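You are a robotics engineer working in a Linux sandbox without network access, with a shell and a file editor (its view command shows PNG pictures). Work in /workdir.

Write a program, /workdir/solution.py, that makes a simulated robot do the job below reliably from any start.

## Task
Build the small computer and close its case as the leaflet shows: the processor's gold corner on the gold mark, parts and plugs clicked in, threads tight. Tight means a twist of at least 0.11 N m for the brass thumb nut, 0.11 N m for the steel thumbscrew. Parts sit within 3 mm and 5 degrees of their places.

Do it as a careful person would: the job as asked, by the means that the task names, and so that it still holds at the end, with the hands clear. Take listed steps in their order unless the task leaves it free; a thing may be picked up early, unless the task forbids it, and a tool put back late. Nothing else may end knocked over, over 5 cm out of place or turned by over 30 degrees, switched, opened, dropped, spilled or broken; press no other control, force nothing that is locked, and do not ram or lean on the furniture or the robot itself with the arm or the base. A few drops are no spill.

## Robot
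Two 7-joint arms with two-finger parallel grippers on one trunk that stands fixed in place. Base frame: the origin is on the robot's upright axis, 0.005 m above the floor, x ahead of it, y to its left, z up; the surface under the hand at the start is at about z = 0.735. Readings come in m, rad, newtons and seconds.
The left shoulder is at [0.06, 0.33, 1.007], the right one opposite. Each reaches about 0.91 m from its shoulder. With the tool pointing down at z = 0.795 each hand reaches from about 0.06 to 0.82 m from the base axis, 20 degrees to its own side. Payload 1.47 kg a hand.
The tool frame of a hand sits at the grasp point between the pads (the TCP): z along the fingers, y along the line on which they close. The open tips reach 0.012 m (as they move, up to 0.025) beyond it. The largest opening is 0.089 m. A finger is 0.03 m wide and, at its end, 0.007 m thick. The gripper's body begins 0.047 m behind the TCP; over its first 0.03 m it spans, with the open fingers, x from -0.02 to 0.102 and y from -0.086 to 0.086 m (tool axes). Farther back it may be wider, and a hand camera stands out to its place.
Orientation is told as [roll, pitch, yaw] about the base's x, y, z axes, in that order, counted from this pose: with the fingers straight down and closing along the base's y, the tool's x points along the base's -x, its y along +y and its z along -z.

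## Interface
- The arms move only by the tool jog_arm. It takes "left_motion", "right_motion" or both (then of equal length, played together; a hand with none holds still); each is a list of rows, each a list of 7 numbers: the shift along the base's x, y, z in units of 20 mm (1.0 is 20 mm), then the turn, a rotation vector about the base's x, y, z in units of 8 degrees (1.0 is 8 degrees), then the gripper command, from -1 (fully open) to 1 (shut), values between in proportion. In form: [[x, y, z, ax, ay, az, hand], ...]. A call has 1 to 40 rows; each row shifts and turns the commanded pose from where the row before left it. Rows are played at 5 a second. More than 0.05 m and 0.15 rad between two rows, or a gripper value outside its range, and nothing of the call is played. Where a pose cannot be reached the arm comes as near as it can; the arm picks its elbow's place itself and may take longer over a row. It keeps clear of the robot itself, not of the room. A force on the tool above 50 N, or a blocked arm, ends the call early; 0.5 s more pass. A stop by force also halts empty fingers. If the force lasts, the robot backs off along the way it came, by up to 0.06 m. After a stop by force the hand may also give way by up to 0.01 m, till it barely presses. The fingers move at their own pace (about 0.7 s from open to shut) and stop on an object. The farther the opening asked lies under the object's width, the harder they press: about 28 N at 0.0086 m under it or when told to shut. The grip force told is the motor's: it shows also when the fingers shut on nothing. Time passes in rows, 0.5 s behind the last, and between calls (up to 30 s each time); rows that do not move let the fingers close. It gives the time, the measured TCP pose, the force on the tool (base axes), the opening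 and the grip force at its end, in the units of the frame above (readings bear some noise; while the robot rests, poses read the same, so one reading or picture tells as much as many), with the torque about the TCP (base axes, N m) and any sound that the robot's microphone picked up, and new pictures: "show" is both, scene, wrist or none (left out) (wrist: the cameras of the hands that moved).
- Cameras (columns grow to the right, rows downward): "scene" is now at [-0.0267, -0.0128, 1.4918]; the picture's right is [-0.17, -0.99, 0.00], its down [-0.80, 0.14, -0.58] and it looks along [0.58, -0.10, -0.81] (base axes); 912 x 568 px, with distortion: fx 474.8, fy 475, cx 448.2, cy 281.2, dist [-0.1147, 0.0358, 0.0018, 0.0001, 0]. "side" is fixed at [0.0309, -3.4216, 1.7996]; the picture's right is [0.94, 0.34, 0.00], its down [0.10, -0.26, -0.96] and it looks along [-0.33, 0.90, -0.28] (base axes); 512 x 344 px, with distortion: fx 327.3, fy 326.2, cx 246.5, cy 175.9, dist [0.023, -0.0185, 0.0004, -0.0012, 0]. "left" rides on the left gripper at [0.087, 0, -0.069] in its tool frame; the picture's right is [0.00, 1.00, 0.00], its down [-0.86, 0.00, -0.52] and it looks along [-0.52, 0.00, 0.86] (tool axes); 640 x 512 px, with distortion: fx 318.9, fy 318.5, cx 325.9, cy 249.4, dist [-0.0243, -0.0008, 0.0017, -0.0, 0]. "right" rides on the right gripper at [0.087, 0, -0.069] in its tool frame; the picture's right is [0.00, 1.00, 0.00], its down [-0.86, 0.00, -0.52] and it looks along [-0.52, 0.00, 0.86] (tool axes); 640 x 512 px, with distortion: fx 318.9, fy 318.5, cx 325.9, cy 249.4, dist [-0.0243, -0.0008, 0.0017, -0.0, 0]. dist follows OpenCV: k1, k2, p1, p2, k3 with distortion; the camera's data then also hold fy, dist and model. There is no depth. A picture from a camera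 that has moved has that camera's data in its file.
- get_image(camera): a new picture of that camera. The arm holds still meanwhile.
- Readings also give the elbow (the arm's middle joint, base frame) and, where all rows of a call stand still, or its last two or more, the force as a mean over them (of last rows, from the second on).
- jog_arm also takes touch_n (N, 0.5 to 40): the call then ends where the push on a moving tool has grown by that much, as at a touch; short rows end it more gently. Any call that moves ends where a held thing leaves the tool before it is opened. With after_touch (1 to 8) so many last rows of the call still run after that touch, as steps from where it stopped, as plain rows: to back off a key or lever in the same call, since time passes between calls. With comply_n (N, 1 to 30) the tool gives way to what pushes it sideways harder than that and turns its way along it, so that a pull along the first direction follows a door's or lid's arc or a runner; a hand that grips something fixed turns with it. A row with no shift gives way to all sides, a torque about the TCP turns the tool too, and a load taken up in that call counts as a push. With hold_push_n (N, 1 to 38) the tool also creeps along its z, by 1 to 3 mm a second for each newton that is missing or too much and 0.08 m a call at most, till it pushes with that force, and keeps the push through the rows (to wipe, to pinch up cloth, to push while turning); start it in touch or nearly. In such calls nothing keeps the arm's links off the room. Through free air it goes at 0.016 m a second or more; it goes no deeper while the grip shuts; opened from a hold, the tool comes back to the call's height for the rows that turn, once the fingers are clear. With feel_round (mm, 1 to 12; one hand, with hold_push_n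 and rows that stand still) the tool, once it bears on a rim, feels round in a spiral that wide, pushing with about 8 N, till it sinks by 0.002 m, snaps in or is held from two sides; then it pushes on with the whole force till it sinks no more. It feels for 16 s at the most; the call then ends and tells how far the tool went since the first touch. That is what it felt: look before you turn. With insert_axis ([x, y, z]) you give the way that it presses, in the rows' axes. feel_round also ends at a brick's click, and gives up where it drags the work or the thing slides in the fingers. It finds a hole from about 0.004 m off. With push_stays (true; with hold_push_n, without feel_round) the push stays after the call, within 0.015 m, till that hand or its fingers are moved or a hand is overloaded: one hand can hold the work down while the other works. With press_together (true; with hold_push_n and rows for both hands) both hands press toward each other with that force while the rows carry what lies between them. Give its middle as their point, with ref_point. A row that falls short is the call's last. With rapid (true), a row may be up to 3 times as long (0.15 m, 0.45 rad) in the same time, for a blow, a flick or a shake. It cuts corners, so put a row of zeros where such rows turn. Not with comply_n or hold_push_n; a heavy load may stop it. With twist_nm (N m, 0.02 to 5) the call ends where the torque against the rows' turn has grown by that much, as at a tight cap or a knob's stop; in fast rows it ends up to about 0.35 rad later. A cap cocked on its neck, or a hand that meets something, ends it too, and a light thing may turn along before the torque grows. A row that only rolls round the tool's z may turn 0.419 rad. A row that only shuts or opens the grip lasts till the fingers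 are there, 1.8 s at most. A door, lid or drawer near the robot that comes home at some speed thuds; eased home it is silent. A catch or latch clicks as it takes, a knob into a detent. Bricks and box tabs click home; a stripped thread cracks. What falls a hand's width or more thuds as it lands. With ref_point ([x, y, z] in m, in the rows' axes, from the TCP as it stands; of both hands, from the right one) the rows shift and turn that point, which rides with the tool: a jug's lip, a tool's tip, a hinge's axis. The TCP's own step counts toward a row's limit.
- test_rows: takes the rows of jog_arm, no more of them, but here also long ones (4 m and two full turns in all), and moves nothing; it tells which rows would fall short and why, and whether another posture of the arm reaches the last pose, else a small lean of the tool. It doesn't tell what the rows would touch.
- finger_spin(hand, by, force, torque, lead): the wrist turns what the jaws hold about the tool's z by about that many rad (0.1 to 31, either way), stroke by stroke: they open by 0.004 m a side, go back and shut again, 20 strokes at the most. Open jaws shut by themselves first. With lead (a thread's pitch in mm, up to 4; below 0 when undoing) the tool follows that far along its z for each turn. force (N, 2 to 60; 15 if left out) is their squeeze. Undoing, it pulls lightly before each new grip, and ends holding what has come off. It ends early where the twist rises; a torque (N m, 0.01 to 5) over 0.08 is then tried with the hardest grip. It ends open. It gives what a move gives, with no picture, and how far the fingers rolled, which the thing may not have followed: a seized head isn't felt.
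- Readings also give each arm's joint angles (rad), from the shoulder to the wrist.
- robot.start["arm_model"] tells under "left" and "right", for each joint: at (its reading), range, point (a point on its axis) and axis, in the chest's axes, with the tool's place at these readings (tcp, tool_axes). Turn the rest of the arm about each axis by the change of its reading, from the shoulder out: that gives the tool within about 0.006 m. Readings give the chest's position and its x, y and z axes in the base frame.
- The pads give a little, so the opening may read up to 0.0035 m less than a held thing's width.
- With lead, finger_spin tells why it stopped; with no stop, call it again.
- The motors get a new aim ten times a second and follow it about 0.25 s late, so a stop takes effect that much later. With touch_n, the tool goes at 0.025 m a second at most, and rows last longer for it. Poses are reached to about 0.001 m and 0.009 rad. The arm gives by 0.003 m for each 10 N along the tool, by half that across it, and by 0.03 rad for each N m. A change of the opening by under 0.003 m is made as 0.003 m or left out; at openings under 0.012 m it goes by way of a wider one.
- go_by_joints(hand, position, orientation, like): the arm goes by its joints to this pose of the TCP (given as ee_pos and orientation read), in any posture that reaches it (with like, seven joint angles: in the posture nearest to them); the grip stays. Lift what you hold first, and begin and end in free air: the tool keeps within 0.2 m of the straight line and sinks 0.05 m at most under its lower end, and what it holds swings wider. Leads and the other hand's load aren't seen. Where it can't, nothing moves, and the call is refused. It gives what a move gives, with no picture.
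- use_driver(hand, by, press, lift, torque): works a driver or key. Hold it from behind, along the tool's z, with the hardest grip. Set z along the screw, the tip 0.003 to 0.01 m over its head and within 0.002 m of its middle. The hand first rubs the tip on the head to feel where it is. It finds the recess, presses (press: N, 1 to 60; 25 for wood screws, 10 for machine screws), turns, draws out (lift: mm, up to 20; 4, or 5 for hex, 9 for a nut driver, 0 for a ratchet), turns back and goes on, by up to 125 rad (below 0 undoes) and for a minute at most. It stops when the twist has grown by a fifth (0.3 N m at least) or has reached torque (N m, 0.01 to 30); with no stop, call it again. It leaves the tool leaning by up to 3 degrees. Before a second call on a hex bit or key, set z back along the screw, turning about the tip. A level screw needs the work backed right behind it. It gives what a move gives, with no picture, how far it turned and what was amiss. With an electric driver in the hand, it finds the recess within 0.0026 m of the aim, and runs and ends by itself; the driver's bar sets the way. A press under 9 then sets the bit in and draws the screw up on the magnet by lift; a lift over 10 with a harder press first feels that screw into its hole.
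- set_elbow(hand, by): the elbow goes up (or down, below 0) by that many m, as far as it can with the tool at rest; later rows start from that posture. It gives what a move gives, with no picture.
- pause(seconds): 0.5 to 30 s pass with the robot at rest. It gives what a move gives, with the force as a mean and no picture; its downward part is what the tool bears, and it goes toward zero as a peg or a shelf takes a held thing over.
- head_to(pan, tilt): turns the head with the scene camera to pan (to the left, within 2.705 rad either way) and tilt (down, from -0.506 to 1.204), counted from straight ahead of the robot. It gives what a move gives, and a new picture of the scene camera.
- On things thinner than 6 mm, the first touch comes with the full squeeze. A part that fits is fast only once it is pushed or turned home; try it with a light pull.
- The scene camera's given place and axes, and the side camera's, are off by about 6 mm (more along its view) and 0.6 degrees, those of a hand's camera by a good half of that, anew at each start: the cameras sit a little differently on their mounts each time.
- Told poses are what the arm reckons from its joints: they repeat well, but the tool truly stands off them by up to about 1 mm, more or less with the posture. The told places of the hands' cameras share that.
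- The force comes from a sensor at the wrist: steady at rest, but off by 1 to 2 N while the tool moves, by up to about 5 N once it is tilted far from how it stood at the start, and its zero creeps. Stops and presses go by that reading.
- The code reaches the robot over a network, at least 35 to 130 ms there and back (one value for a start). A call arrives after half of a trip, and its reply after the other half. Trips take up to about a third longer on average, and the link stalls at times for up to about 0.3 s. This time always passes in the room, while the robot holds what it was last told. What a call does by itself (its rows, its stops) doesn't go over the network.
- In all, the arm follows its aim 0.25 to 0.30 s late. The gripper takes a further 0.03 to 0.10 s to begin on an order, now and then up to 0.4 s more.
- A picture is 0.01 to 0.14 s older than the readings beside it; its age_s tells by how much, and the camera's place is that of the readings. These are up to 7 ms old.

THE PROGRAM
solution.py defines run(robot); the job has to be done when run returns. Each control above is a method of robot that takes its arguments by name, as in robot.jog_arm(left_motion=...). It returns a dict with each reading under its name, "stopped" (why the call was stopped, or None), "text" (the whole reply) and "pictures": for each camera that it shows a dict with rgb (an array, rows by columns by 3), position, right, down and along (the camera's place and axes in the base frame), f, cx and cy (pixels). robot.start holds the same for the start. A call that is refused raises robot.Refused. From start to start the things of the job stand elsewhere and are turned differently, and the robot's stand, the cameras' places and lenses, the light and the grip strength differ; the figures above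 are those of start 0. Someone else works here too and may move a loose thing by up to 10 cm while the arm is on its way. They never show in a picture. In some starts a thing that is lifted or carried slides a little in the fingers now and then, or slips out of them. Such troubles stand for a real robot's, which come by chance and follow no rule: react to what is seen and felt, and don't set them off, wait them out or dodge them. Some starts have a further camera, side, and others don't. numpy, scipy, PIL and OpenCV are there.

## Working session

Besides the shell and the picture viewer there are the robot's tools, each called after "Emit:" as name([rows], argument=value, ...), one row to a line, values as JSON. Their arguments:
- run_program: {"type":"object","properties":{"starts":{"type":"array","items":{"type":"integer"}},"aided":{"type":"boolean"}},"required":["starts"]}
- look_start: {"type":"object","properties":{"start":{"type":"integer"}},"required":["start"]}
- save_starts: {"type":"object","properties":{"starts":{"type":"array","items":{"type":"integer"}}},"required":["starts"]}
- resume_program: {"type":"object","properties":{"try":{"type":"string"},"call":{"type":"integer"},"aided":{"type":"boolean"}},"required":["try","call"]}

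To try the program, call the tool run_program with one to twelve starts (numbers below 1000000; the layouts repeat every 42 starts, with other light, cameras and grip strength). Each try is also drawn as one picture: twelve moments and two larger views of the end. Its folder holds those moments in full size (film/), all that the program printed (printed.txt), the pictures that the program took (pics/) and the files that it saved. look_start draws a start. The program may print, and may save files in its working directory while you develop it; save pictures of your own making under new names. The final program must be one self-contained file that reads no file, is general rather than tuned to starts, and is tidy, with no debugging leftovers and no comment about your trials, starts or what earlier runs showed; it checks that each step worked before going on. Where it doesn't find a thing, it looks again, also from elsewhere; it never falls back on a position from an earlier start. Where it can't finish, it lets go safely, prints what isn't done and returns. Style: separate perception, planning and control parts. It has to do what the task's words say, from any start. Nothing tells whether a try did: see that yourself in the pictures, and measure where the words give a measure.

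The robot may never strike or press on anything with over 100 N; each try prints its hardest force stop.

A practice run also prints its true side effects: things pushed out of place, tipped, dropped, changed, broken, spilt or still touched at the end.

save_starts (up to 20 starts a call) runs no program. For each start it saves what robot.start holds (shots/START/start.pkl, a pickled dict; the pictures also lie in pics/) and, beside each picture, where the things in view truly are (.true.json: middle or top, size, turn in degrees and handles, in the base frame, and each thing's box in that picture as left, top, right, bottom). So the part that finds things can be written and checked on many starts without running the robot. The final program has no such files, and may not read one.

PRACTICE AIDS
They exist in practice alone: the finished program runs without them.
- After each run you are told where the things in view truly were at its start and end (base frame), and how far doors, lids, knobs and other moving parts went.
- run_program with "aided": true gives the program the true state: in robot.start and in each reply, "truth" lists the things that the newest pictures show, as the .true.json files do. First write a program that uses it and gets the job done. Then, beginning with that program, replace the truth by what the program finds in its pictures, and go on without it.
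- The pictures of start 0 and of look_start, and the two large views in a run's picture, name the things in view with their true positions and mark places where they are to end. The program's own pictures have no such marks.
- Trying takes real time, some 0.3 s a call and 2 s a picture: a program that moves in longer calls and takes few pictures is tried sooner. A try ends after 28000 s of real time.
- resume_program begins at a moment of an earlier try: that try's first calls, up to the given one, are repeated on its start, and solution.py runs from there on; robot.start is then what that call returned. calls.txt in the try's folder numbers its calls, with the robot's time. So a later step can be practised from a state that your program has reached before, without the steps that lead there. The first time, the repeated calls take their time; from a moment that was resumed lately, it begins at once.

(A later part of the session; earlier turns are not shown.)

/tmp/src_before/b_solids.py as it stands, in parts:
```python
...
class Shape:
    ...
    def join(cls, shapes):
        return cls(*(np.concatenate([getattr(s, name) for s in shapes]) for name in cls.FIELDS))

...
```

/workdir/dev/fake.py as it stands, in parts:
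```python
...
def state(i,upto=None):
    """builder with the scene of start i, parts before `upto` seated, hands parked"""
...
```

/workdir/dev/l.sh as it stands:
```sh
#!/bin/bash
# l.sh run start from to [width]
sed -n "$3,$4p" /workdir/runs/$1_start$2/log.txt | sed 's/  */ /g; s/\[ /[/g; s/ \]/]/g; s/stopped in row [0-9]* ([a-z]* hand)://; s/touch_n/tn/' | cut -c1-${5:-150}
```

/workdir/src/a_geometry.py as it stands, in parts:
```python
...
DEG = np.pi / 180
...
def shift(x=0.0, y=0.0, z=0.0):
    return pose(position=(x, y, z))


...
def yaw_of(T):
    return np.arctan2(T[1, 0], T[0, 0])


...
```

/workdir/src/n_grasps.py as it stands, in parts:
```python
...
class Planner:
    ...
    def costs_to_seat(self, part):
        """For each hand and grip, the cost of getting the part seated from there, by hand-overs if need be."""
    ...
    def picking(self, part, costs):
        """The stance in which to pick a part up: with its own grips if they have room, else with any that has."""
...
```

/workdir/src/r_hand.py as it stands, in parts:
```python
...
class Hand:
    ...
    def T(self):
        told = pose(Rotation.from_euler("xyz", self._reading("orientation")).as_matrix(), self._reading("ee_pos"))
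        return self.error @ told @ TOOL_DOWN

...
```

```bash
cd /workdir && cat src/d_vision.py; grep -n "PLUG" src/c1_shapes.py
```

```text
# ======================================================================================
# Perception: pictures, and fitting shapes to the edges in them
# ======================================================================================

LUMA = np.array([0.3, 0.5, 0.2], np.float32)


class View:
    """A picture of a hand's camera. `mount` is that camera's calibrated error, shared by its views."""

    def __init__(self, picture, mount, blinds, joints=None):
        self.rgb = np.ascontiguousarray(picture["rgb"], np.uint8)
        axes = np.array([picture["right"], picture["down"], picture["along"]]).T
        self.told = pose(Rotation.from_matrix(axes).as_matrix(), picture["position"])
        self.K = np.array([[picture["f"], 0, picture["cx"]], [0, picture.get("fy", picture["f"]), picture["cy"]], [0, 0, 1]])
        self.dist = np.array(picture.get("dist", np.zeros(5)), float)
        self.mount, self.blinds, self.joints = mount, blinds, joints
        self.touch = None  # where the finger tips were, if they touched the board meanwhile

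    @classmethod
    def imagined(cls, T):
        """A blank view from a camera pose, for telling what would be in sight."""
        blank = dict(zip(("right", "down", "along", "position"), T[:3].T), rgb=np.zeros((512, 640, 3), np.uint8), f=320, cx=320, cy=256)
        return cls(blank, np.eye(4), FLOOR[:0])

    @property
    def T(self):
        return self.told @ self.mount

    @property
    def eye(self):
        return self.T[:3, 3]

    def correct(self, change):
        self.told, self.blinds = change @ self.told, self.blinds.at(change)

    def project(self, points):
        local = apply(inverse(self.T), points)
        x, y = np.moveaxis(np.clip(local[..., :2] / np.maximum(local[..., 2:], 1e-4), -1.6, 1.6), -1, 0)
        k1, k2, p1, p2 = self.dist[:4]
        r2 = x * x + y * y
        bulge = 1 + k1 * r2 + k2 * r2 * r2
        return np.stack([self.K[0, 0] * (x * bulge + 2 * p1 * x * y + p2 * (r2 + 2 * x * x)) + self.K[0, 2],
                         self.K[1, 1] * (y * bulge + p1 * (r2 + 2 * y * y) + 2 * p2 * x * y) + self.K[1, 2]], -1)

    def shows(self, pixels, border=3):
        return np.all((pixels >= border) & (pixels < np.array(self.rgb.shape[1::-1]) - 1 - border), -1)

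    def sample(self, pixels):
        """Colours at a two-dimensional array of pixels."""
        low, high = np.maximum(pixels.min((0, 1)) - 3, 0).astype(int), (pixels.max((0, 1)) + 4).astype(int)
        smooth = cv2.GaussianBlur(self.rgb[low[1]:high[1], low[0]:high[0]].astype(np.float32), (0, 0), 0.6)
        return cv2.remap(smooth, (pixels - low).astype(np.float32), None, cv2.INTER_LINEAR, borderMode=cv2.BORDER_REPLICATE)


class Edges:
    """The edges of a placed shape that one view shows, with the change of colour expected across each."""
    STEP = 0.5

    def __init__(self, view, shape, scenery, spacing):
        eye, focal = view.eye, view.K[0, 0]
        points, tangents, owners = shape.outline(eye, spacing / focal)
        keep = view.shows(view.project(points)) & (np.abs(np.sum(unit(points - eye) * tangents, 1)) < 0.95)
        points, tangents, owners = points[keep], tangents[keep], owners[keep]
        depth = np.linalg.norm(points - eye, axis=1)
        rays = unit(points - eye)
        across = unit(np.cross(rays, tangents))
        world = Shape.join([shape, scenery, view.blinds])
        distance, index, normal = (a.reshape(2, len(points), *a.shape[1:]) for a in
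                                   world.cast(eye, np.concatenate([rays + s * across / focal for s in (-0.2, 0.2)])))
        colour = world.colour[index] * (0.62 + 0.38 * normal[..., 2:])
        contrast = 2 * (colour[1] - colour[0]) / (colour.sum(0) + 40) * (index.min(0) >= 0)[:, None]
        keep = ((distance.min(0) > depth * (1 - 3 / focal)) & (index == owners).any(0)
                & ((np.abs(contrast).max(1) > 0.15) | (np.sum(normal[0] * normal[1], 1) < 0.5)))
        self.view, self.points, self.owners, self.contrast = view, points[keep], owners[keep], contrast[keep]
        self.mirroring = np.all(world.colour[self.owners] == NICKEL, 1) & (depth[keep] < 0.17)  # it may mirror the dark hand
        self.inward = np.diff((index[:, keep] < len(shape)).astype(int), axis=0)[0]
        self.pixels = view.project(self.points)
        self.along = unit(view.project(self.points + tangents[keep] * 1e-4) - self.pixels)
        self.normal = self.along[:, ::-1] * (1, -1)
        gain = np.sum((view.project(self.points + across[keep] * 1e-4) - self.pixels) * self.normal, 1) / 1e-4
        self.normal *= np.sign(gain)[:, None]
        self.pull = across[keep] * np.abs(gain)[:, None]
        self.weight = np.clip(np.abs(self.contrast).max(1) / 0.6, 0.35, 1)

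    def jacobian(self, T):
        """Pixels that each edge moves across itself for a shift and turn of the shape in its own frame."""
        pull = self.pull @ T[:3, :3]
        return np.c_[pull, np.cross(apply(inverse(T), self.points), pull)]

    def response(self, reach):
        """How much the picture looks like each edge at offsets of up to `reach` pixels across it."""
        count = int(reach / self.STEP) + 1
        if not len(self.points):
            return np.zeros((0, 2 * count - 1), np.float32)
        line = self.pixels[:, None] + self.normal[:, None] * (np.arange(-count, count + 1) * self.STEP)[:, None]
        profile = self.view.sample(np.concatenate([line + s * self.along[:, None] for s in (-1, 0, 1)], 1))
        profile = profile.reshape(len(line), 3, -1, 3).mean(1)
        slope = (profile[:, 2:] - profile[:, :-2]) / (profile.mean(1, keepdims=True) + 20)
        light, expected = slope @ LUMA, self.contrast @ LUMA
        sure = (np.abs(expected) > 0.55) & ~self.mirroring
        light = np.where(sure[:, None], np.maximum(light * np.sign(expected)[:, None], 0), 0.7 * np.abs(light))
        tint = self.contrast - self.contrast.mean(1, keepdims=True)
        tint /= np.maximum(np.linalg.norm(tint, axis=1, keepdims=True), 0.25)
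        return np.maximum(light + np.einsum("nsc,nc->ns", slope, tint), 0).astype(np.float32)


def twisted(T, twist):
    return rigid(T @ pose(turn(twist[3:])[:3, :3], twist[:3]))


def twist_between(A, B):
    D = inverse(A) @ B
    return np.r_[D[:3, 3], rotvec_of(D)]


def freedom(T, shifts, turns, frame=None):
    """How far a pose may be off (mm along, degrees about a frame's axes), as twists in its own frame."""
    local = inverse(T) @ (shift(*T[:3, 3]) if frame is None else frame)
    axes, origin = local[:3, :3].T, local[:3, 3]
    twists = np.block([[axes, np.zeros((3, 3))], [np.cross(origin, axes), axes]])
    sizes = np.r_[np.broadcast_to(shifts, 3) * MM, np.broadcast_to(turns, 3) * DEG]
    return (twists * sizes[:, None])[sizes > 0]


def peaks(response):
    """Offsets (pixels) and strengths (0 to 1) of the local maxima in rows of edge responses."""
    before, here, after = response[:, :-2], response[:, 1:-1], response[:, 2:]
    is_peak = (here > before) & (here >= after)
    nudge = np.clip((after - before) / (2 * np.maximum(2 * here - before - after, 1e-6)), -0.5, 0.5)
    offsets = (np.arange(here.shape[1]) - here.shape[1] // 2 + nudge) * Edges.STEP
    return offsets, is_peak * here ** 2 / (here ** 2 + 0.05 ** 2)


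@dataclass
class Fit:
    """A fitted pose; support is the share of the expected edges that the pictures show in place."""
    T: np.ndarray
    support: float = 0.0
    count: int = 0
    covariance: np.ndarray = None
    colour: float = 0.0
    presence: float = 0.0
    doubts: int = 0

    @property
    def merit(self):
        return self.support * (0.3 + self.colour) * (1 + 0.7 * self.presence) * min(1, self.count / 80) * 0.85 ** self.doubts


def search_edges(edges, T, free, tries):
    """The offsets (in units of the freedom, up to two) at which the edges best meet the pictures."""
    J = np.concatenate([e.jacobian(T) for e in edges]) @ free.T
    weight = np.concatenate([e.weight for e in edges])
    sway = np.sqrt(np.mean(J ** 2, 0))
    reach = float(np.clip(2.2 * np.linalg.norm(J, axis=1).max(), 4, 45))
    response = np.concatenate([e.response(reach) for e in edges])
    thin = slice(None, None, 1 + len(J) // 400)
    J, weight, response = J[thin].astype(np.float32), weight[thin].astype(np.float32), response[thin]
    response = response / (response + 0.08)
    response -= 0.6 * ndimage.uniform_filter1d(response, 17, axis=1)
    rows, random = np.arange(len(J)) * response.shape[1], np.random.default_rng(0)
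    offsets = np.vstack([np.zeros(len(free)), random.uniform(-2, 2, (2500, len(free)))])
    mesh = (np.prod(np.maximum(4 * sway, 1)) / len(offsets)) ** (1 / max(1, np.sum(4 * sway > 1)))
    for blur in (max(mesh, 1), max(mesh / 2, 0.7), max(mesh / 4, 0.4)):
        table = ndimage.maximum_filter1d(response, 1 + 2 * int(blur), axis=1).ravel()
        cells = np.clip(offsets.astype(np.float32) @ J.T / Edges.STEP + response.shape[1] / 2, 0, response.shape[1] - 1)
        ranked, best = offsets[np.argsort(-(table[cells.astype(np.int32) + rows] @ weight))[:200]], []
        while len(ranked) and len(best) < 6:
            best.append(ranked[0])
            ranked = ranked[np.linalg.norm((ranked - ranked[0]) * sway, axis=1) > max(1.2, blur)]
        scatter = random.normal(size=(150 * len(best), len(free))) * np.minimum(0.7 * blur / (sway + 1e-6), 0.7)
        offsets = np.vstack([best, np.clip(np.repeat(best, 150, 0) + scatter, -2.3, 2.3)])
    return best[:tries]


def settle_edges(edges, T, free, offset, reach):
    """Robust least squares from an offset: the step to take, the support and the step's covariance."""
    J = np.concatenate([e.jacobian(T) for e in edges]) @ free.T
    weight = np.concatenate([e.weight for e in edges])
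    places, strength = peaks(np.concatenate([e.response(reach) for e in edges]))
    step, rows = np.zeros(len(free)), np.arange(len(J))
    for width in np.geomspace(reach / 2.5, 0.6, 6):
        pull = strength / (1 + ((places - (J @ step)[:, None]) / width) ** 2) ** 2
        nearest = pull.argmax(1)
        weighted = J.T * (pull[rows, nearest] * weight) * 2
        information = weighted @ J + np.eye(len(free))
        step = np.linalg.solve(information, weighted @ places[rows, nearest] - offset)
    met = strength * np.exp(-((places - (J @ step)[:, None]) / 0.9) ** 4)
    return step, met.max(1) @ weight / weight.sum(), np.linalg.inv(information)


def fit_shape(shape, guess, free, views, scenery, spacing=4.0, tries=1):
    """The pose near a guess, within the given freedom, at which the shape's edges meet the pictures."""
    def edges_at(offset):
        T = twisted(guess, offset @ free)
        edges = [Edges(view, shape.at(T), scenery, spacing) for view in views]
        return T, edges, sum(len(e.points) for e in edges)

    best = Fit(guess)
    T, edges, count = edges_at(np.zeros(len(free)))
    if count < 10:
        return best
    for offset in search_edges(edges, T, free, tries) if tries else [np.zeros(len(free))]:
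        for reach in (5, 3):
            T, edges, count = edges_at(offset)
            if count < 10:
                break
            step, support, covariance = settle_edges(edges, T, free, offset, reach)
            offset = offset + step
        else:
            if support > best.support:
                best = Fit(twisted(guess, offset @ free), support, count, free.T @ covariance @ free)
    return best
114:POWER_PLUG = Shape.of(box(50, 9.2, (0, 7.2), BLACK), box(52, 10.6, (7.2, 29.3), DARK), rod(0, 0, (29.3, 37), 6.8, DARK))
115:DATA_PLUG = Shape.of(box(14, 4.9, (0, 7.2), BLACK), box(15.7, 7.6, (7.2, 29.3), RED), rod(0, 0, (29.3, 34.5), 6, RED))
```

```bash
cd /workdir && dev/l.sh 031 105 1174 1275 170 | grep -v "anchor\|go_\|swept" | cut -c1-160; export OMP_NUM_THREADS=1 && n=$(ls runs/031_start105/f_*power* | sed 's/.*f_\([0-9]*\)_.*/\1/' | sed 's/^0*//' | sort -n | head -5 | tr '\n' ' ') && echo $n && python3 dev/fits.py 031_start105 $n size=380 cols=5 pad=50
```

```text
PART power plug cpu 158
 pick right 10 cost 12.89 width 37.0 open 45.8 [662. -126.7 818.6 -180. 0. 12.3]
 #919 t=1690.6 R jog p [510.9 164.4 1097.] err [-0.1 -0.2 -0.7] F [-1.2 0.2 -0.7] w 45.6 
 #921 t=1693.5 R jog p [661.5 -126.5 873.1] err [-0.5 0.2 -0.5] F [-1. 0.1 -0.2] w 45.6 
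 follow power plug near 0.53 far 0.53 c 0.49 n 243 moved [0.01 -0.47 0.26 0. -0. 0.18]
 #923 t=1694.7 R jog p [662. -127.5 854.4] err [-0. -0.3 0.5] F [-0.9 0.1 -0.4] w 45.6 
 #924 t=1697.4 R jog {'tn': 6} p [662.8 -126.9 822.] err [0.8 0.3 3.1] F [-1.4 -0.3 4.3] w 45.6 
 #925 t=1698.6 R jog p [663.3 -127.8 821.9] err [1.3 -0.6 3.] F [-1.8 -1.4 3.9] w 30.9 
 #926 t=1700.1 R jog p [663.4 -128.4 822.6] err [1.4 -1.2 3.7] F [-0.5 -0.7 1.1] w 45.1 
 #927 t=1701.1 R jog {'tn': 6} p [662.6 -126.3 820.1] err [0.6 0.9 3.2] F [-0.2 -0.2 3.9] w 45.6 
 #928 t=1702.2 R jog p [662.8 -128.3 821.4] err [0.8 -1.1 4.5] F [-1.1 -2.2 5.6] w 30.9 
 #929 t=1703.6 R jog p [663.1 -128.4 822.] err [1.1 -1.2 5.1] F [-0.3 -0.6 1.8] w 45.6 
 #930 t=1706.7 R jog {'tn': 7} p [661.7 -127. 872.2] err [-0.3 0.2 0.3] F [-1.2 0. -0.3] w 45.6 
FAILED <run_path>.Failed: the fingers missed it
PART power plug cpu 169
 #931 t=1708.3 R jog {'tn': 7} p [642.6 -131.1 874.6] err [0.1 0.4 -0.3] F [-0.9 0.2 -0.6] w 45.6 
 #932 t=1712.8 R jog {'tn': 4} p [642.4 -131.2 964.9] err [-0.1 0.3 -0.] F [-1. 0.2 -0.5] w 45.6 
 #933 t=1714.0 R jog p [642.4 -131.2 964.8] err [-0.1 0.3 -0.1] F [-1. 0.2 -0.4] w 0.0 
 at home power plug s0.64 c0.89 p0.00 n335 [0.84 -1.49 0.69 -1.47 -1.02 -0.1]
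 spots [([348, 46], 0.11), ([369, -105], 0.09), ([433, 65], 0.07), ([457, -537], 0.06), ([272, 352], 0.06), ([696, 184], 0.05)]
search power plug (0.18 s0.21 c0.56 p0.00 n113 [438. -533. 751.]) (0.10 s0.36 c0.37 p0.00 n34 [350. -95. 751.]) (0.08 s0.10 c0.52 p0.00 n203 [414. 85. 751.])
search power plug (0.18 s0.21 c0.56 p0.00 n113 [438. -533. 751.]) (0.10 s0.36 c0.37 p0.00 n34 [350. -95. 751.]) (0.07 s0.10 c0.46 p0.00 n203 [414. 85. 751.])
 pick right 10 cost 13.43 width 37.0 open 54.9 [669.2 -123.9 819.1 178.5 -14. 13.7]
 #940 t=1738.7 R jog p [693.8 -124.1 1009.6] err [0.5 0.5 -0.5] F [-1.2 0.4 -0.2] w 55.2 
 #942 t=1741.1 R jog p [655.6 -125.3 872.2] err [-0.3 0.4 -0.2] F [-1. 0.2 -0.3] w 55.2 
 follow power plug near 0.49 far 0.50 c 0.78 n 214 moved [0.27 0.06 -0.11 0. -0.01 0.59]
 #944 t=1742.2 R jog p [661. -124.3 853.6] err [-0. 0.9 0.7] F [-1. 0.3 -0.3] w 55.2 
 #945 t=1744.8 R jog {'tn': 6} p [670.3 -124.3 821.9] err [0.8 -0.4 3.] F [-1.2 -0.6 4.8] w 55.2 
 #946 t=1746.0 R jog p [669.8 -125.5 820.9] err [0.3 -1.6 2.] F [-1. -2.2 3.6] w 30.4 
 #947 t=1747.7 R jog p [669.9 -126. 821.] err [0.4 -2.1 2.1] F [-0.7 -1.3 0.1] w 55.2 
 #948 t=1748.8 R jog {'tn': 6} p [670. -123.4 818.7] err [0.1 0.5 1.7] F [-0.7 -1.6 2.5] w 55.2 
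 #949 t=1750.0 R jog p [670.1 -123.4 820.] err [0.2 0.5 3.] F [-5.6 -3.4 7.4] w 30.4 
 #950 t=1752.1 R jog p [669.8 -123.5 820.2] err [-0.1 0.4 3.2] F [-0.4 -1.8 0.4] w 55.2 
 #951 t=1755.1 R jog {'tn': 7} p [656.4 -125.4 869.8] err [-0.3 0.4 -0.5] F [-0.9 0.1 -0.4] w 55.2 
FAILED <run_path>.Failed: the fingers missed it
PART power plug cpu 186
 #952 t=1756.8 R jog {'tn': 7} p [636.6 -129.8 872.9] err [-0.5 0.2 -0.4] F [-0.8 0.1 -0.5] w 55.2 
 #953 t=1761.2 R jog {'tn': 4} p [636.8 -130. 963.5] err [-0.3 0. 0.2] F [-1. 0.2 -0.2] w 55.2 
 #954 t=1762.5 R jog p [636.8 -130. 963.2] err [-0.3 0. -0.1] F [-1. 0.2 -0.3] w 0.0 
 at home power plug s0.45 c0.88 p0.00 n340 [1.78 -1.52 0.43 -0.82 -5.2 0.3]
 spots [([346, 43], 0.1), ([368, -102], 0.07), ([457, -537], 0.07), ([430, 67], 0.06), ([271, 358], 0.06), ([696, 184], 0.05)]
search power plug (0.18 s0.20 c0.60 p0.00 n107 [439. -540. 751.]) (0.09 s0.11 c0.53 p0.00 n216 [415. 86. 751.]) (0.07 s0.28 c0.32 p0.00 n33 [351. -98. 751.])
search power plug (0.19 s0.21 c0.61 p0.00 n107 [439. -540. 751.]) (0.09 s0.12 c0.47 p0.00 n216 [415. 86. 751.]) (0.07 s0.28 c0.31 p0.00 n33 [351. -98. 751.])
 settle power plug 0.68 0.67 [0.1 -0.01 0.02 -0. -0.14 -0.01] [0.08 -0.13 -0.11 -1.8 -0.12 -0.3]
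 pick right 10 cost 14.22 width 37.0 open 54.9 [678.4 -121. 819.3 176.5 0. 17.9]
 #969 t=1799.2 R jog p [513.1 165.2 1097.4] err [-0.4 -0.3 -0.3] F [-0.9 0.1 -0.2] w 55.2 
 #971 t=1802.3 R jog p [677. -117.6 873.7] err [-0.4 0.2 -0.5] F [-1.1 0.1 -0.2] w 54.8 
 follow power plug near 0.60 far 0.60 c 0.67 n 167 moved [-1.29 -0.13 -1.3 1.19 -0.64 0.51]
 #973 t=1803.3 R jog p [675.6 -119.9 853.6] err [-0.2 0.4 0.6] F [-0.8 0.3 -0.1] w 55.2 
 #974 t=1805.7 R jog {'tn': 6} p [678.7 -121.9 832.4] err [1.8 -0.3 14.4] F [-0.8 -1. 3.] w 55.2  TOUCH 
 #975 t=1808.8 R jog {'tn': 7} p [674.5 -119. 886.] err [-2.3 1.3 -1.3] F [-1. 0. -0.3] w 55.2 
FAILED <run_path>.Failed: the fingers met something
PART power plug cpu 207
 #976 t=1810.4 R jog {'tn': 7} p [654.1 -123.2 888.5] err [-3.2 1.4 -1.9] F [-1. 0.2 -0.4] w 55.2 
 #977 t=1814.8 R jog {'tn': 4} p [655. -123.8 978.2] err [-2.3 0.8 -2.2] F [-1. 0.1 -0.5] w 55.2 
 #978 t=1816.1 R jog p [655.1 -123.8 978.3] err [-2.2 0.8 -2.1] F [-1. 0.2 -0.3] w 0.0 
 spots [([346, 40], 0.1), ([368, -102], 0.09), ([699, 184], 0.06), ([430, 67], 0.06), ([457, -534], 0.06), ([271, 358], 0.06)]
search power plug (0.18 s0.23 c0.55 p0.00 n75 [442. -550. 751.]) (0.08 s0.10 c0.50 p0.00 n205 [416. 87. 751.]) (0.01 s0.07 c0.12 p0.00 n33 [357. -122. 751.])
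search power plug (0.18 s0.23 c0.55 p0.00 n75 [442. -550. 751.]) (0.08 s0.10 c0.46 p0.00 n205 [416. 87. 751.]) (0.01 s0.07 c0.12 p0.00 n33 [357. -122. 751.])
search power plug (0.48 s0.55 c0.90 p0.00 n343 [677. -125. 797.]) (0.47 s0.54 c0.90 p0.00 n345 [677. -125. 797.]) (0.44 s0.60 c0.90 p0.00 n367 [677. -125. 797.]
 settle power plug 0.57 0.59 [0.09 0.01 -0.01 0.01 -0.23 0.04] [0.13 -1.2 0.11 -2.71 -0.37 2.69]
 nudge left [671.8 -121.9 827.2 180. -21.8 -28.7] [-21.63 -39.46 0.]
 #985 t=1845.8 L jog p [400.2 340. 1130.1] err [0.2 0. 0.1] F [0.2 1. -1.6] w 0.0 
 #988 t=1851.2 L jog p [665.2 -117.9 845.9] err [-0. 0.4 0.2] F [1. 0.9 -1.] w 0.0 
 #989 t=1853.8 L jog {'tn': 2.5} p [671.6 -121.9 831.2] err [-2.1 1.1 9.6] F [1.2 0.7 -0.6] w 0.0  TOUCH 
 #990 t=1855.2 L jog p [671.1 -122. 831.1] err [0.5 -0.8 3.9] F [2.5 -0.4 2.5] w 0.0 
 #991 t=1857.6 L jog {'tn': 12} p [656.1 -145.6 830.9] err [7.1 15.1 3.7] F [-0.8 -1.1 2.] w 0.0  TOUCH 
 #992 t=1860.7 L jog {'tn': 7} p [641.3 -132.7 881.5] err [2.8 3.4 -0.6] F [0.9 0.9 -1.3] w 0.0 
FAILED <run_path>.Failed: the fingers have no room to take the power plug
PART power plug cpu 229
 #993 t=1861.5 L jog p [641.1 -132.5 892.] err [2.6 3.6 -0.1] F [0.9 1. -1.2] w 0.0 
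922 943 972 1082 1114
```

View /tmp/m.png

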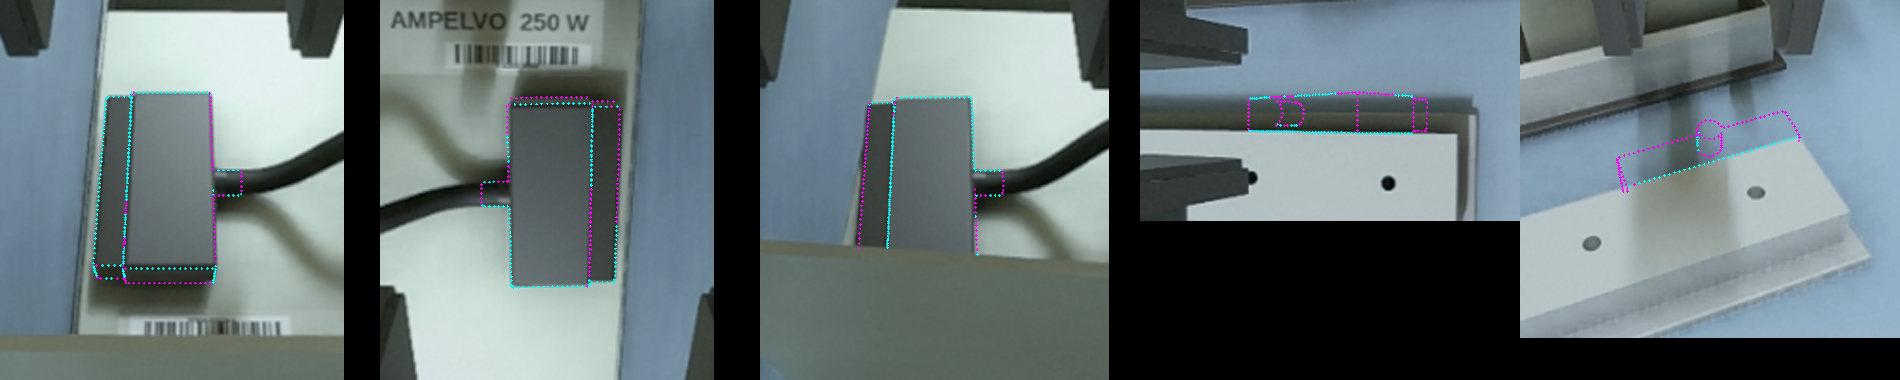

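```bash
cd /workdir && cat dev/fake.py dev/t_dry.py; cat src/m_paths.py; cat src/c0_gripper.py
```

```text
class Fake:
    """kinematic stand-in"""
    class Refused(Exception): pass
    def __init__(s,i):
        s.start=pickle.load(open(f'/workdir/shots/{i}/start.pkl' if i<12 else f'/workdir/known/{i}_start.pkl','rb')); s.d=dict(s.start,stopped=None); s.d.pop('arm_model'); s.d['pictures']=pickle.load(open('/workdir/shots/0/start.pkl','rb'))['pictures']; s.H={k:Hand(s,k,s.d) for k in('left','right')}
    def go_by_joints(s,hand,position,orientation,like): s.d.update({hand+'_ee_pos':position,hand+'_orientation':orientation,hand+'_joint angles':like}); s.d['time']+=2.5; s.d['stopped']=None; return dict(s.d)
    def jog_arm(s,**k):
        far={}
        for side,h in s.H.items():
            T=h.T
            for r in k.get(side+'_motion',[]):
                T=pose((turn(np.array(r[3:6])*8*DEG)@T)[:3,:3],T[:3,3]+np.array(r[:3])*.02); s.d[side+'_width']=max((1-r[6])*WIDEST/2,s.w.get(side,0)); s.d['time']+=.2
            if side+'_motion' in k:
                Q=h.kinematics.postures(T)
                while not len(Q): T=stepped(T,0.2*step_between(T,h.T)); Q=h.kinematics.postures(T); far['out of reach']=1
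                q=Q[np.abs(Q-h.joints).max(1).argmin()]
                s.go_by_joints(side,T[:3,3],Rotation.from_matrix((T@TOOL_DOWN)[:3,:3]).as_euler('xyz'),q); s.d['time']-=2
        s.last=str(k.keys()); return dict(s.d,stopped='twist' if 'twist_nm' in k else None,**far)
    last=''; w={}
    def finger_spin(s,**k): return dict(s.d,stopped='torque asked')
    def get_image(s,camera): return s.d
def dry(i,run,only=()):
    global save_view,ATTEMPTS
    save_view=lambda *a:None; ATTEMPTS=4
    R=Fake(i); B=Builder(R); S=B.scene; F=pickle.load(open(f'/workdir/known/{i}.pkl','rb'))[1]
    def fc(v): S.case.T=F[0]; S.bench.T=F[1]; S.leaflet.T=F[0]@shift(.18,.33); return True
    def ff(v):
        log('views',len(v))
        for t,T in zip(S.things,F): t.T=T
        return True
    S.find_case=fc; S.calibrate=lambda *v:True; S.orient=lambda *a:None; S.find_fixtures=ff; B.track_down=lambda p:False; S.find=lambda p,v,t=None:setattr(p,'astray',False) or 1; S.follow=lambda *a,**k:True; S.anchor=lambda v:[np.eye(4)]*len(v)
    g=B.grasp
    def grasp(st,p,*a): R.w[st.hand.side]=st.grip.width; return g(st,p,*a)
    B.grasp=grasp; S.settle=lambda *a:None; sd=B.screw_down; B.screw_down=lambda *a:sd(*a) or True; ph=B.press_home; B.press_home=lambda p:ph(p) or B.planner.pressing(p) is not None
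    def pr(h,*a): h.clicked=True; return 0
    B.press=pr; B.start_thread=lambda h:None; ld=B.lay_down
    def lay(h):
        p=h.part; ld(h); m=apply(p.T,p.middle); r=min((flat_pose(0,0,S.level,a*DEG)@r for r in p.rests for a in range(0,360,5)),key=lambda T:min(gap(T@w,p.T)[1] for w in p.twins)); p.T=shift(*(m-apply(r,p.middle))[:2])@r
    B.lay_down=lay
    B.survey()
    for p in S.parts:
        t=time.time(); log('PART',p.name)
        try:
            if not only or any(o in p.name for o in only): persist(B.install,p)
        except Exception as e: log('GAVEUP',p.name,e if isinstance(e,Failed) else traceback.format_exc())
        for h in B.hands: h.part=None
        p.T=S.case.T@p.seat; p.seated=True; p.home=('case',p.seat); log('  cpu %.1f'%(time.time()-t))
    log('calls',NCALL[0],'time',R.d['time']); return B
def state(i,upto=None):
    """builder with the scene of start i, parts before `upto` seated, hands parked"""
    global save_view
    save_view=lambda *a:None
    R=Fake(i); B=Builder(R); S=B.scene
    for t,T in zip(S.things,pickle.load(open(f'/workdir/known/{i}.pkl','rb'))[1]): t.T=T
    for h in B.hands: h.swing(B.planner.parked[h])
    for p in S.parts:
        if upto is None or upto in p.name: return B,S,B.planner,p
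        p.T=S.case.T@p.seat; p.seated=True; p.home=('case',p.seat)
exec(open('/workdir/dev/lab.py').read()); exec(open('/workdir/dev/fake.py').read())
RUNS={int(r.split('start')[1].split('/')[0]):r.split('/')[1] for r in sorted(glob.glob('runs/*/found.pkl'))}
for i in [int(a) for a in sys.argv[1:] if a.isdigit()]: print('== start',i); dry(i,None,[a for a in sys.argv[1:] if not a.isdigit()])
HAND_BALLS = np.array([(0, side * y, z, r) for side in (-1, 1)
                       for y, z, r in ((0.015, 0.005, 0.025), (0.04, -0.005, 0.025), (0.06, -0.055, 0.03))]
                      + [(0, 0, -0.09, 0.055), (0.094, 0, -0.082, 0.025)])
SHOULDER_BALLS = (0, 0.11), (0.14, 0.06)  # depth under the shoulder and radius
FOLLOW_LIMIT = 1.0  # rad that a joint may turn while the tool goes straight from one pose to the next
BACKHAND_COST = 1.3  # of working with the wrist bent backward: the way there and back is a wide, high swing
LOADED_SWAY = 0.07  # rad that a loaded tool may stray from the shortest turn; beyond that the robot picks a way of its own


class Reach:
    """Postures and joint paths of one arm that keep off the obstacles and off the other arm's balls."""

    def __init__(self, kinematics, obstacles, other_balls=None, load=None):
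        self.kinematics, self.obstacles, self.other_balls = kinematics, obstacles, other_balls
        self.loaded = load is not None
        self.most_sway = LOADED_SWAY if self.loaded else np.pi
        self.hand_balls = HAND_BALLS if load is None else np.vstack([HAND_BALLS, np.c_[load.corners(), np.full(8, 0.005)]])

    def balls(self, joints):
        """Places (postures by balls) and radii of the balls of the arm, then of the hand and its load."""
        tools, places = self.kinematics.forward(joints)
        return (np.concatenate([places, apply(tools, self.hand_balls[:, :3])], 1),
                np.r_[self.kinematics.ball_radii, self.hand_balls[:, 3]])

    def room(self, joints, with_hand=True):
        """The clearance of each ball in each posture; without the hand, that counts against the robot itself only."""
        places, radii = self.balls(joints)
        arm, room = len(self.kinematics.ball_radii), np.ones(places.shape[:2])
        count = len(radii) if with_hand else arm
        room[:, :count] = self.obstacles.distance(places[:, :count])
        for depth, radius in SHOULDER_BALLS:
            room[:, arm:] = np.minimum(room[:, arm:], np.linalg.norm(places[:, arm:] - self.kinematics.shoulder + depth * Z, axis=2) - radius)
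        if self.other_balls is not None:
            others, other_radii = self.other_balls
            apart = cdist(places.reshape(-1, 3), others.reshape(-1, 3)) - np.tile(other_radii, len(others))
            room = np.minimum(room, apart.min(1).reshape(room.shape))
        return room - radii

    def hand_room(self, T):
        """The clearance of the hand and its load at a tool pose, or at each of an array of them."""
        return (self.obstacles.distance(apply(T, self.hand_balls[:, :3])) - self.hand_balls[:, 3]).min(-1)

    def above(self, T):
        """The tool pose, raised until the hand and its load are clear of the obstacles."""
        poses = np.array([shift(z=height) @ T for height in np.arange(0, 0.25, 0.01)])
        room = self.hand_room(poses)
        return poses[np.argmax(room > min(0.02, room.max() - 0.003))]

    def strain(self, joints):
        """How awkward each posture is."""
        swivel = self.kinematics.swivel(self.kinematics.forward(joints)[1])
        return (0.5 * swivel ** 2 + 0.06 * joints[:, 2] ** 2 + 0.04 * joints[:, 4] ** 2
                + 32 * np.maximum(0, 0.25 - self.kinematics.margin(joints)) ** 2
                + 3 * np.maximum(0, 0.8 - joints[:, 3]) + 2 * np.maximum(0, 0.35 - np.abs(joints[:, 5])))

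    def posture(self, poses, near=None, pull=0.05, backhand=BACKHAND_COST):
        """The best posture at the first pose from which the tool can go straight through the others, and its cost."""
        costs, later = 0, None
        for T in reversed(poses):
            joints = self.kinematics.postures(T)
            if not len(joints):
                return None, np.inf
            own = self.strain(joints)
            keep = np.argsort(own)[:70]
            joints, room = joints[keep], self.room(joints[keep], with_hand=False).min(1)
            own = np.where(room > 0.005, own[keep] / len(poses) + 1500 * np.maximum(0, 0.045 - room) ** 2, np.inf)
            if later is not None:
                change = np.abs(joints[:, None] - later).max(2)
                own += (costs + np.where(change < FOLLOW_LIMIT, change ** 2, np.inf)).min(1)
            costs, later = own, joints
        costs = costs + backhand * (later[:, 5] < 0)
        if near is not None:
            costs += pull * np.abs(later - near).max(1) + (0.3 + 2 * self.loaded) * (later[:, 5] * near[5] < 0)
        return later[costs.argmin()], costs.min()

    def passable(self, start, end):
        """Whether the straight way between two postures is free."""
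        room = self.room(np.linspace(start, end, 4 + int(np.abs(end - start).max() / 0.08)))
        return np.all(room > np.minimum(0.025, room[[0, -1]].min(0) - 0.004))

    def legs(self, start, end):
        """The straight way between two postures, cut into legs that are as direct as the robot demands."""
        tools, middle = self.kinematics.forward(np.linspace(start, end, 15))[0], (start + end) / 2
        tips = tools[:, :3, 3]
        if (tips[:, 2].min() > tips[[0, -1], 2].min() - 0.04 and gap(tools[7], halfway(tools[0], tools[-1]))[1] <= self.most_sway
                and np.linalg.norm(tips - np.linspace(tips[0], tips[-1], 15), axis=1).max() < 0.17):
            return [end]
        return self.legs(start, middle) + self.legs(middle, end)

    def stopovers(self, start, end):
        """Postures near the way between two others, with the tool raised or drawn in."""
        for arm_share, roll_share in ((0, 0), (1, 1), (0.5, 0.5), (0, 1), (1, 0), (0.5, 0), (0.5, 1)):
            joints = start + (end - start) * np.r_[[arm_share] * 6, roll_share]
            T = self.kinematics.forward(joints)[0][0]
            inward = unit((0.4, self.kinematics.shoulder[1] * 0.7, T[2, 3]) - T[:3, 3])
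            for offset in (*np.outer((0, 0.04, 0.08, 0.16), Z), -0.1 * T[:3, 2], 0.04 * Z + 0.14 * inward, 0.22 * Z + 0.12 * inward):
                options = self.kinematics.postures(shift(*offset) @ T)
                if len(options):
                    options = options[np.argsort(np.sum((options - joints) ** 2, 1))[:30]]
                    yield options[np.minimum(self.room(options).min(1), 0.04).argmax()]

    def scattered(self, start, end):
        """Easy, free postures scattered round the way between two others, most densely at its ends."""
        chance = np.random.default_rng(0)
        shares, spreads = chance.uniform(-0.5, 1.5, (2000, 1)).clip(0, 1), chance.uniform(0.1, 0.45, (2000, 1))
        joints = start + (end - start) * shares + spreads * chance.normal(size=(2000, 7))
        easy = self.strain(joints) < 0.4 + self.strain(np.array([start, end])).max()
        return joints[easy & (self.kinematics.margin(joints) > 0.08) & (self.room(joints).min(1) > 0.045)][:150]

    def route_among(self, nodes):
        """The quickest free way from the first of some postures to the second, or None. A load is kept low."""
        heights = self.kinematics.forward(nodes)[0][:, 2, 3]
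        times = 0.9 + cdist(nodes, nodes) + 300 * self.loaded * np.maximum(heights - heights[:2].max(), 0) ** 2
        for _ in range(8 * len(nodes)):
            length, before = dijkstra(times, indices=0, return_predecessors=True)
            if not np.isfinite(length[1]):
                break
            path = [1]
            while path[0]:
                path.insert(0, before[path[0]])
            blocked = next((leg for leg in zip(path, path[1:]) if not self.passable(*nodes[list(leg)])), None)
            if blocked is None:
                return [joints for leg in zip(path, path[1:]) for joints in self.legs(*nodes[list(leg)])]
            times[blocked] = np.inf
        return None

    def route(self, start, end, trail, roundabout=True):
        """Postures to pass through on the way from one to another, if any. The trail by which the arm came may lead out again."""
        if self.passable(start, end):
            return self.legs(start, end)
        nodes = np.array([start, end, *trail, *(joints for joints in self.stopovers(start, end) if self.room(joints).min() > 0.015)])
        return self.route_among(nodes) or roundabout and self.route_among(np.vstack([nodes, self.scattered(start, end)]))


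def tool_to_see(target, direction, distance, toward):
    """The tool pose that puts the camera at a distance from the target, on the `toward` side of the fingers."""
    sight = facing(-direction, toward, target + direction * distance)
    return sight @ turn(Z * np.pi / 2) @ turn(X * -8 * DEG) @ inverse(CAMERA_ON_TOOL)
BLACK, DARK, GREY, STEEL, WHITE = (22, 22, 22), (48, 48, 50), (135, 138, 148), (150, 150, 145), (215, 212, 200)
BOARD_GREEN, CARD_GREEN, RED, BLUE = (25, 70, 38), (30, 100, 50), (175, 35, 32), (45, 90, 175)
BRASS, ORANGE, BENCH_BLUE, ZINC = (175, 130, 45), (180, 100, 40), (125, 170, 205), (105, 108, 105)

NICKEL, COPPER = (150, 142, 125), (105, 60, 20)
WIDEST = 0.0888
CAMERA_ON_TOOL = facing((-0.517, 0, 0.856), Y, (0.087, 0, -0.069))


def strut(a, b, thickness, width):
    """A link of the gripper between two points (y, z) in mm."""
    a, b = np.array(a), np.array(b)
    link = box(width, np.linalg.norm(b - a) + 0.8 * thickness, thickness, DARK, sharp=False)
    return moved(shift_mm(0, *(a + b) / 2) @ turn(X * np.arctan2(*(b - a)[::-1])), link)


def tip_reach(opening):
    """How far the finger tips stand beyond the TCP: they swing on links 55 mm long."""
    return np.sqrt(0.055 ** 2 - (opening / 2 - 0.009) ** 2) - 0.0299


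@functools.lru_cache(200)
def gripper_shape(opening):
    """The hand in its tool frame; the two pads come first."""
    h, t = opening / 2 / MM, tip_reach(opening) / MM
    pivot, knuckle, elbow = (h + 9.5, t - 45), (h + 26, t - 60), (48 + h - h * h / 170, -42 - 0.2 * h - h * h / 125)
    finger = (box(31, (h, h + 6.8), (t - 39, t), DARK, sharp=False)
              + box(17, (h + 6, h + 13), (t - 42, t - 6), DARK, sharp=False)
              + strut(pivot, knuckle, 14, 17) + strut(knuckle, elbow, 12, 14) + strut(pivot, (20, -76), 13, 27))
    body = (box((-24, 31), 102, (-77, -48), WHITE, sharp=False) + box(98, 106, (-150, -77), WHITE, sharp=False)
            + rod(0, 0, (-250, -150), 90, WHITE, sharp=False))
    camera = box(29, 30, 29, DARK, sharp=False) + box((-70, 0), 14, 14, DARK, sharp=False)
    fingers = [solid for pair in zip(finger, moved(turn(Z * np.pi), finger)) for solid in pair]
    return Shape.of(fingers, body, moved(shift_mm(94, 0, -82) @ turn(Y * -31 * DEG), camera))
```

```bash
cd /workdir && cat > dev/t_pl4.py <<'E'
exec(open('/workdir/dev/lab.py').read()); exec(open('/workdir/dev/fake.py').read())
log=lambda *a:None; log_call=lambda *a:None
name=sys.argv[1]
for i in [int(a) for a in sys.argv[2:]] or range(32):
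    B,S,P,p=state(i,name); S.hood.T=shift(y=-1)@S.hood.T
    c=P.costs_to_seat(p); G=[*p.grips,*p.spare_grips]
    st=P.picking(p,c)
    print(i,(S.case.T[:2,3]*1e3).round(),'%5.1f'%(yaw_of(S.case.T)/DEG),'|'.join(' '.join('%4.1f'%c[h,g] for g in G) for h in B.hands),'->',st and (st.hand.side[0],(G+[st.grip]).index(st.grip),round(st.cost,1)))
E
OMP_NUM_THREADS=1 python3 dev/t_pl4.py "power plug"; OMP_NUM_THREADS=1 python3 dev/t_pl4.py "power plug" 100 105
```

```text
0 [551. -60.] -13.7  2.2  inf  inf  inf  2.2  2.2  inf  inf  inf  inf| 2.1  inf  inf  inf  2.0  2.0  5.0  5.0  5.1  5.1 -> ('r', 6, 7.5)
1 [ 517. -107.]  -9.6  2.2  inf  inf  inf  2.1  2.1  inf  inf  inf  inf| 2.0  inf  inf  inf  2.2  2.1  5.0  5.0  5.0  5.0 -> ('r', 6, 7.5)
2 [634. -86.]   6.1  inf  inf  inf  inf  2.2  2.2  inf  inf  inf  inf| 1.8  inf  inf  inf  1.8  1.8  5.4  5.4  5.5  5.5 -> ('r', 6, 8.1)
3 [489.  34.]   6.0  inf  inf  inf  inf  2.2  2.2  inf  inf  inf  inf| 2.0  inf  inf  inf  2.0  2.0  5.4  5.4  5.5  5.5 -> ('r', 6, 8.0)
4 [569.  20.]  14.2  2.4  inf  inf  inf  2.3  2.3  inf  inf  inf  inf| 1.9  inf  inf  inf  1.8  1.8  5.2  5.2  5.2  5.2 -> ('r', 6, 7.9)
5 [621. -40.]  -7.8  2.6  inf  inf  inf  2.2  2.2  inf  inf  inf  inf| inf  inf  inf  inf  1.9  1.9  5.4  5.4  5.4  5.4 -> ('r', 6, 7.9)
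6 [512. -39.] -11.3  2.2  inf  inf  inf  2.1  2.1  inf  inf  inf  inf| 2.1  inf  inf  inf  2.0  2.0  5.0  5.0  5.1  5.1 -> ('r', 6, 7.5)
7 [542. -22.]   7.5  2.3  inf  inf  inf  2.3  2.3  inf  inf  inf  inf| 1.9  inf  inf  inf  1.9  1.9  5.1  5.1  5.2  5.2 -> ('r', 6, 7.7)
8 [639. -10.] -14.0  2.5  inf  inf  inf  2.1  2.1  inf  inf  inf  inf| inf  inf  inf  inf  2.0  2.0  5.3  5.3  5.4  5.4 -> ('r', 6, 7.7)
9 [530. -61.]  10.4  inf  inf  inf  inf  2.4  2.4  inf  inf  inf  inf| 1.9  inf  inf  inf  2.0  2.0  5.6  5.6  5.7  5.7 -> ('r', 6, 8.1)
10 [556. -24.]  12.1  2.4  inf  inf  inf  2.3  2.4  inf  inf  inf  inf| 1.9  inf  inf  inf  1.9  1.9  5.2  5.2  5.3  5.3 -> ('r', 6, 7.8)
11 [557.  -1.]  -7.8  2.2  inf  inf  inf  2.1  2.1  inf  inf  inf  inf| 2.2  inf  inf  inf  1.9  1.9  5.0  5.0  5.1  5.1 -> ('r', 6, 7.5)
12 [550. -15.]  -9.4  2.2  inf  inf  inf  2.1  2.1  inf  inf  inf  inf| 2.1  inf  inf  inf  2.0  2.0  5.0  5.0  5.1  5.1 -> ('r', 6, 7.5)
13 [523.  59.]  12.3  inf  inf  inf  inf  2.3  2.3  inf  inf  inf  inf| 1.9  inf  inf  inf  1.9  1.9  5.5  5.5  5.5  5.5 -> ('r', 6, 8.1)
14 [594. -72.] -14.4  2.4  inf  inf  inf  inf  2.2  inf  inf  inf  inf| 2.1  inf  inf  inf  1.9  1.9  5.2  5.2  5.3  5.3 -> ('r', 6, 7.7)
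15 [573. -34.]   9.8  2.4  inf  inf  inf  2.3  2.3  inf  inf  inf  inf| 1.9  inf  inf  inf  1.9  1.9  5.2  5.2  5.2  5.2 -> ('r', 6, 7.7)
16 [490. -16.]  -7.6  2.3  inf  inf  inf  2.1  2.1  inf  inf  inf  inf| 2.1  inf  inf  inf  2.1  2.1  5.1  5.1  5.1  5.1 -> ('r', 6, 7.6)
17 [453. -14.]   1.6  inf  inf  inf  inf  2.2  2.3  inf  inf  inf  inf| 2.0  inf  inf  inf  2.3  2.3  5.5  5.5  5.5  5.5 -> ('r', 6, 8.0)
18 [533. -79.]  -8.7  2.2  inf  inf  inf  2.1  2.1  inf  inf  inf  inf| 2.0  inf  inf  inf  2.0  2.0  5.0  5.0  5.0  5.0 -> ('r', 6, 7.5)
19 [438. -63.]  -0.1  inf  inf  inf  inf  2.3  2.3  inf  inf  inf  inf| 2.0  inf  inf  inf  2.3  2.3  5.5  5.5  5.6  5.6 -> ('r', 6, 8.1)
20 [509. -46.]   3.0  2.3  inf  inf  inf  2.3  2.3  inf  inf  inf  inf| 1.9  inf  inf  inf  2.1  2.1  5.1  5.1  5.2  5.2 -> ('r', 6, 7.7)
21 [588.   1.]  12.4  2.3  inf  inf  inf  2.3  2.3  inf  inf  inf  inf| 1.9  inf  inf  inf  1.8  1.8  5.1  5.1  5.2  5.2 -> ('r', 6, 7.9)
22 [532. -86.] -12.5  2.2  inf  inf  inf  2.1  2.1  inf  inf  inf  inf| 2.1  inf  inf  inf  2.0  2.0  5.0  5.0  5.0  5.0 -> ('r', 6, 7.5)
23 [482.  18.]   2.6  inf  inf  inf  inf  2.2  2.2  inf  inf  inf  inf| 2.0  inf  inf  inf  2.1  2.1  5.4  5.4  5.5  5.5 -> ('r', 6, 7.9)
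24 [522.  31.]  12.0  inf  inf  inf  inf  2.3  2.3  inf  inf  inf  inf| 1.9  inf  inf  inf  1.9  1.9  5.5  5.5  5.6  5.6 -> ('r', 6, 8.1)
25 [549. -76.]  -3.8  2.2  inf  inf  inf  2.1  2.1  inf  inf  inf  inf| 2.0  inf  inf  inf  2.0  2.0  5.0  5.0  5.0  5.0 -> ('r', 6, 7.5)
26 [484. -83.]  -8.9  2.2  inf  inf  inf  2.1  2.1  inf  inf  inf  inf| 2.0  inf  inf  inf  2.2  2.2  5.0  5.0  5.1  5.1 -> ('r', 6, 7.6)
27 [475. -44.]  -4.4  2.3  inf  inf  inf  2.2  2.2  inf  inf  inf  inf| 2.0  inf  inf  inf  2.2  2.2  5.1  5.1  5.2  5.2 -> ('r', 6, 7.6)
28 [490.  91.]   0.8  2.3  inf  inf  inf  2.2  2.2  inf  inf  inf  inf| 2.4  inf  inf  inf  2.0  2.0  5.1  5.1  5.2  5.2 -> ('r', 6, 7.6)
29 [515. 136.]   6.9  4.6  inf  inf  inf  2.1  2.1  inf  inf  inf  inf| inf  inf  inf  inf  1.9  1.9  5.3  5.3  5.4  5.4 -> ('r', 6, 7.8)
30 [505.  31.]   3.4  2.3  inf  inf  inf  2.2  2.2  inf  inf  inf  inf| 2.0  inf  inf  inf  2.0  2.0  5.1  5.1  5.2  5.2 -> ('r', 6, 7.7)
31 [525. -27.]  -7.5  2.2  inf  inf  inf  2.1  2.1  inf  inf  inf  inf| 2.1  inf  inf  inf  2.0  2.0  5.0  5.0  5.1  5.1 -> ('r', 6, 7.5)
100 [489. -16.]  -7.6  2.3  inf  inf  inf  2.1  2.1  inf  inf  inf  inf| 2.1  inf  inf  inf  2.1  2.1  5.1  5.1  5.1  5.1 -> ('r', 6, 7.6)
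105 [588.   1.]  12.3  2.3  inf  inf  inf  2.3  2.3  inf  inf  inf  inf| 1.9  inf  inf  inf  1.8  1.8  5.1  5.1  5.2  5.2 -> ('r', 6, 7.9)
```

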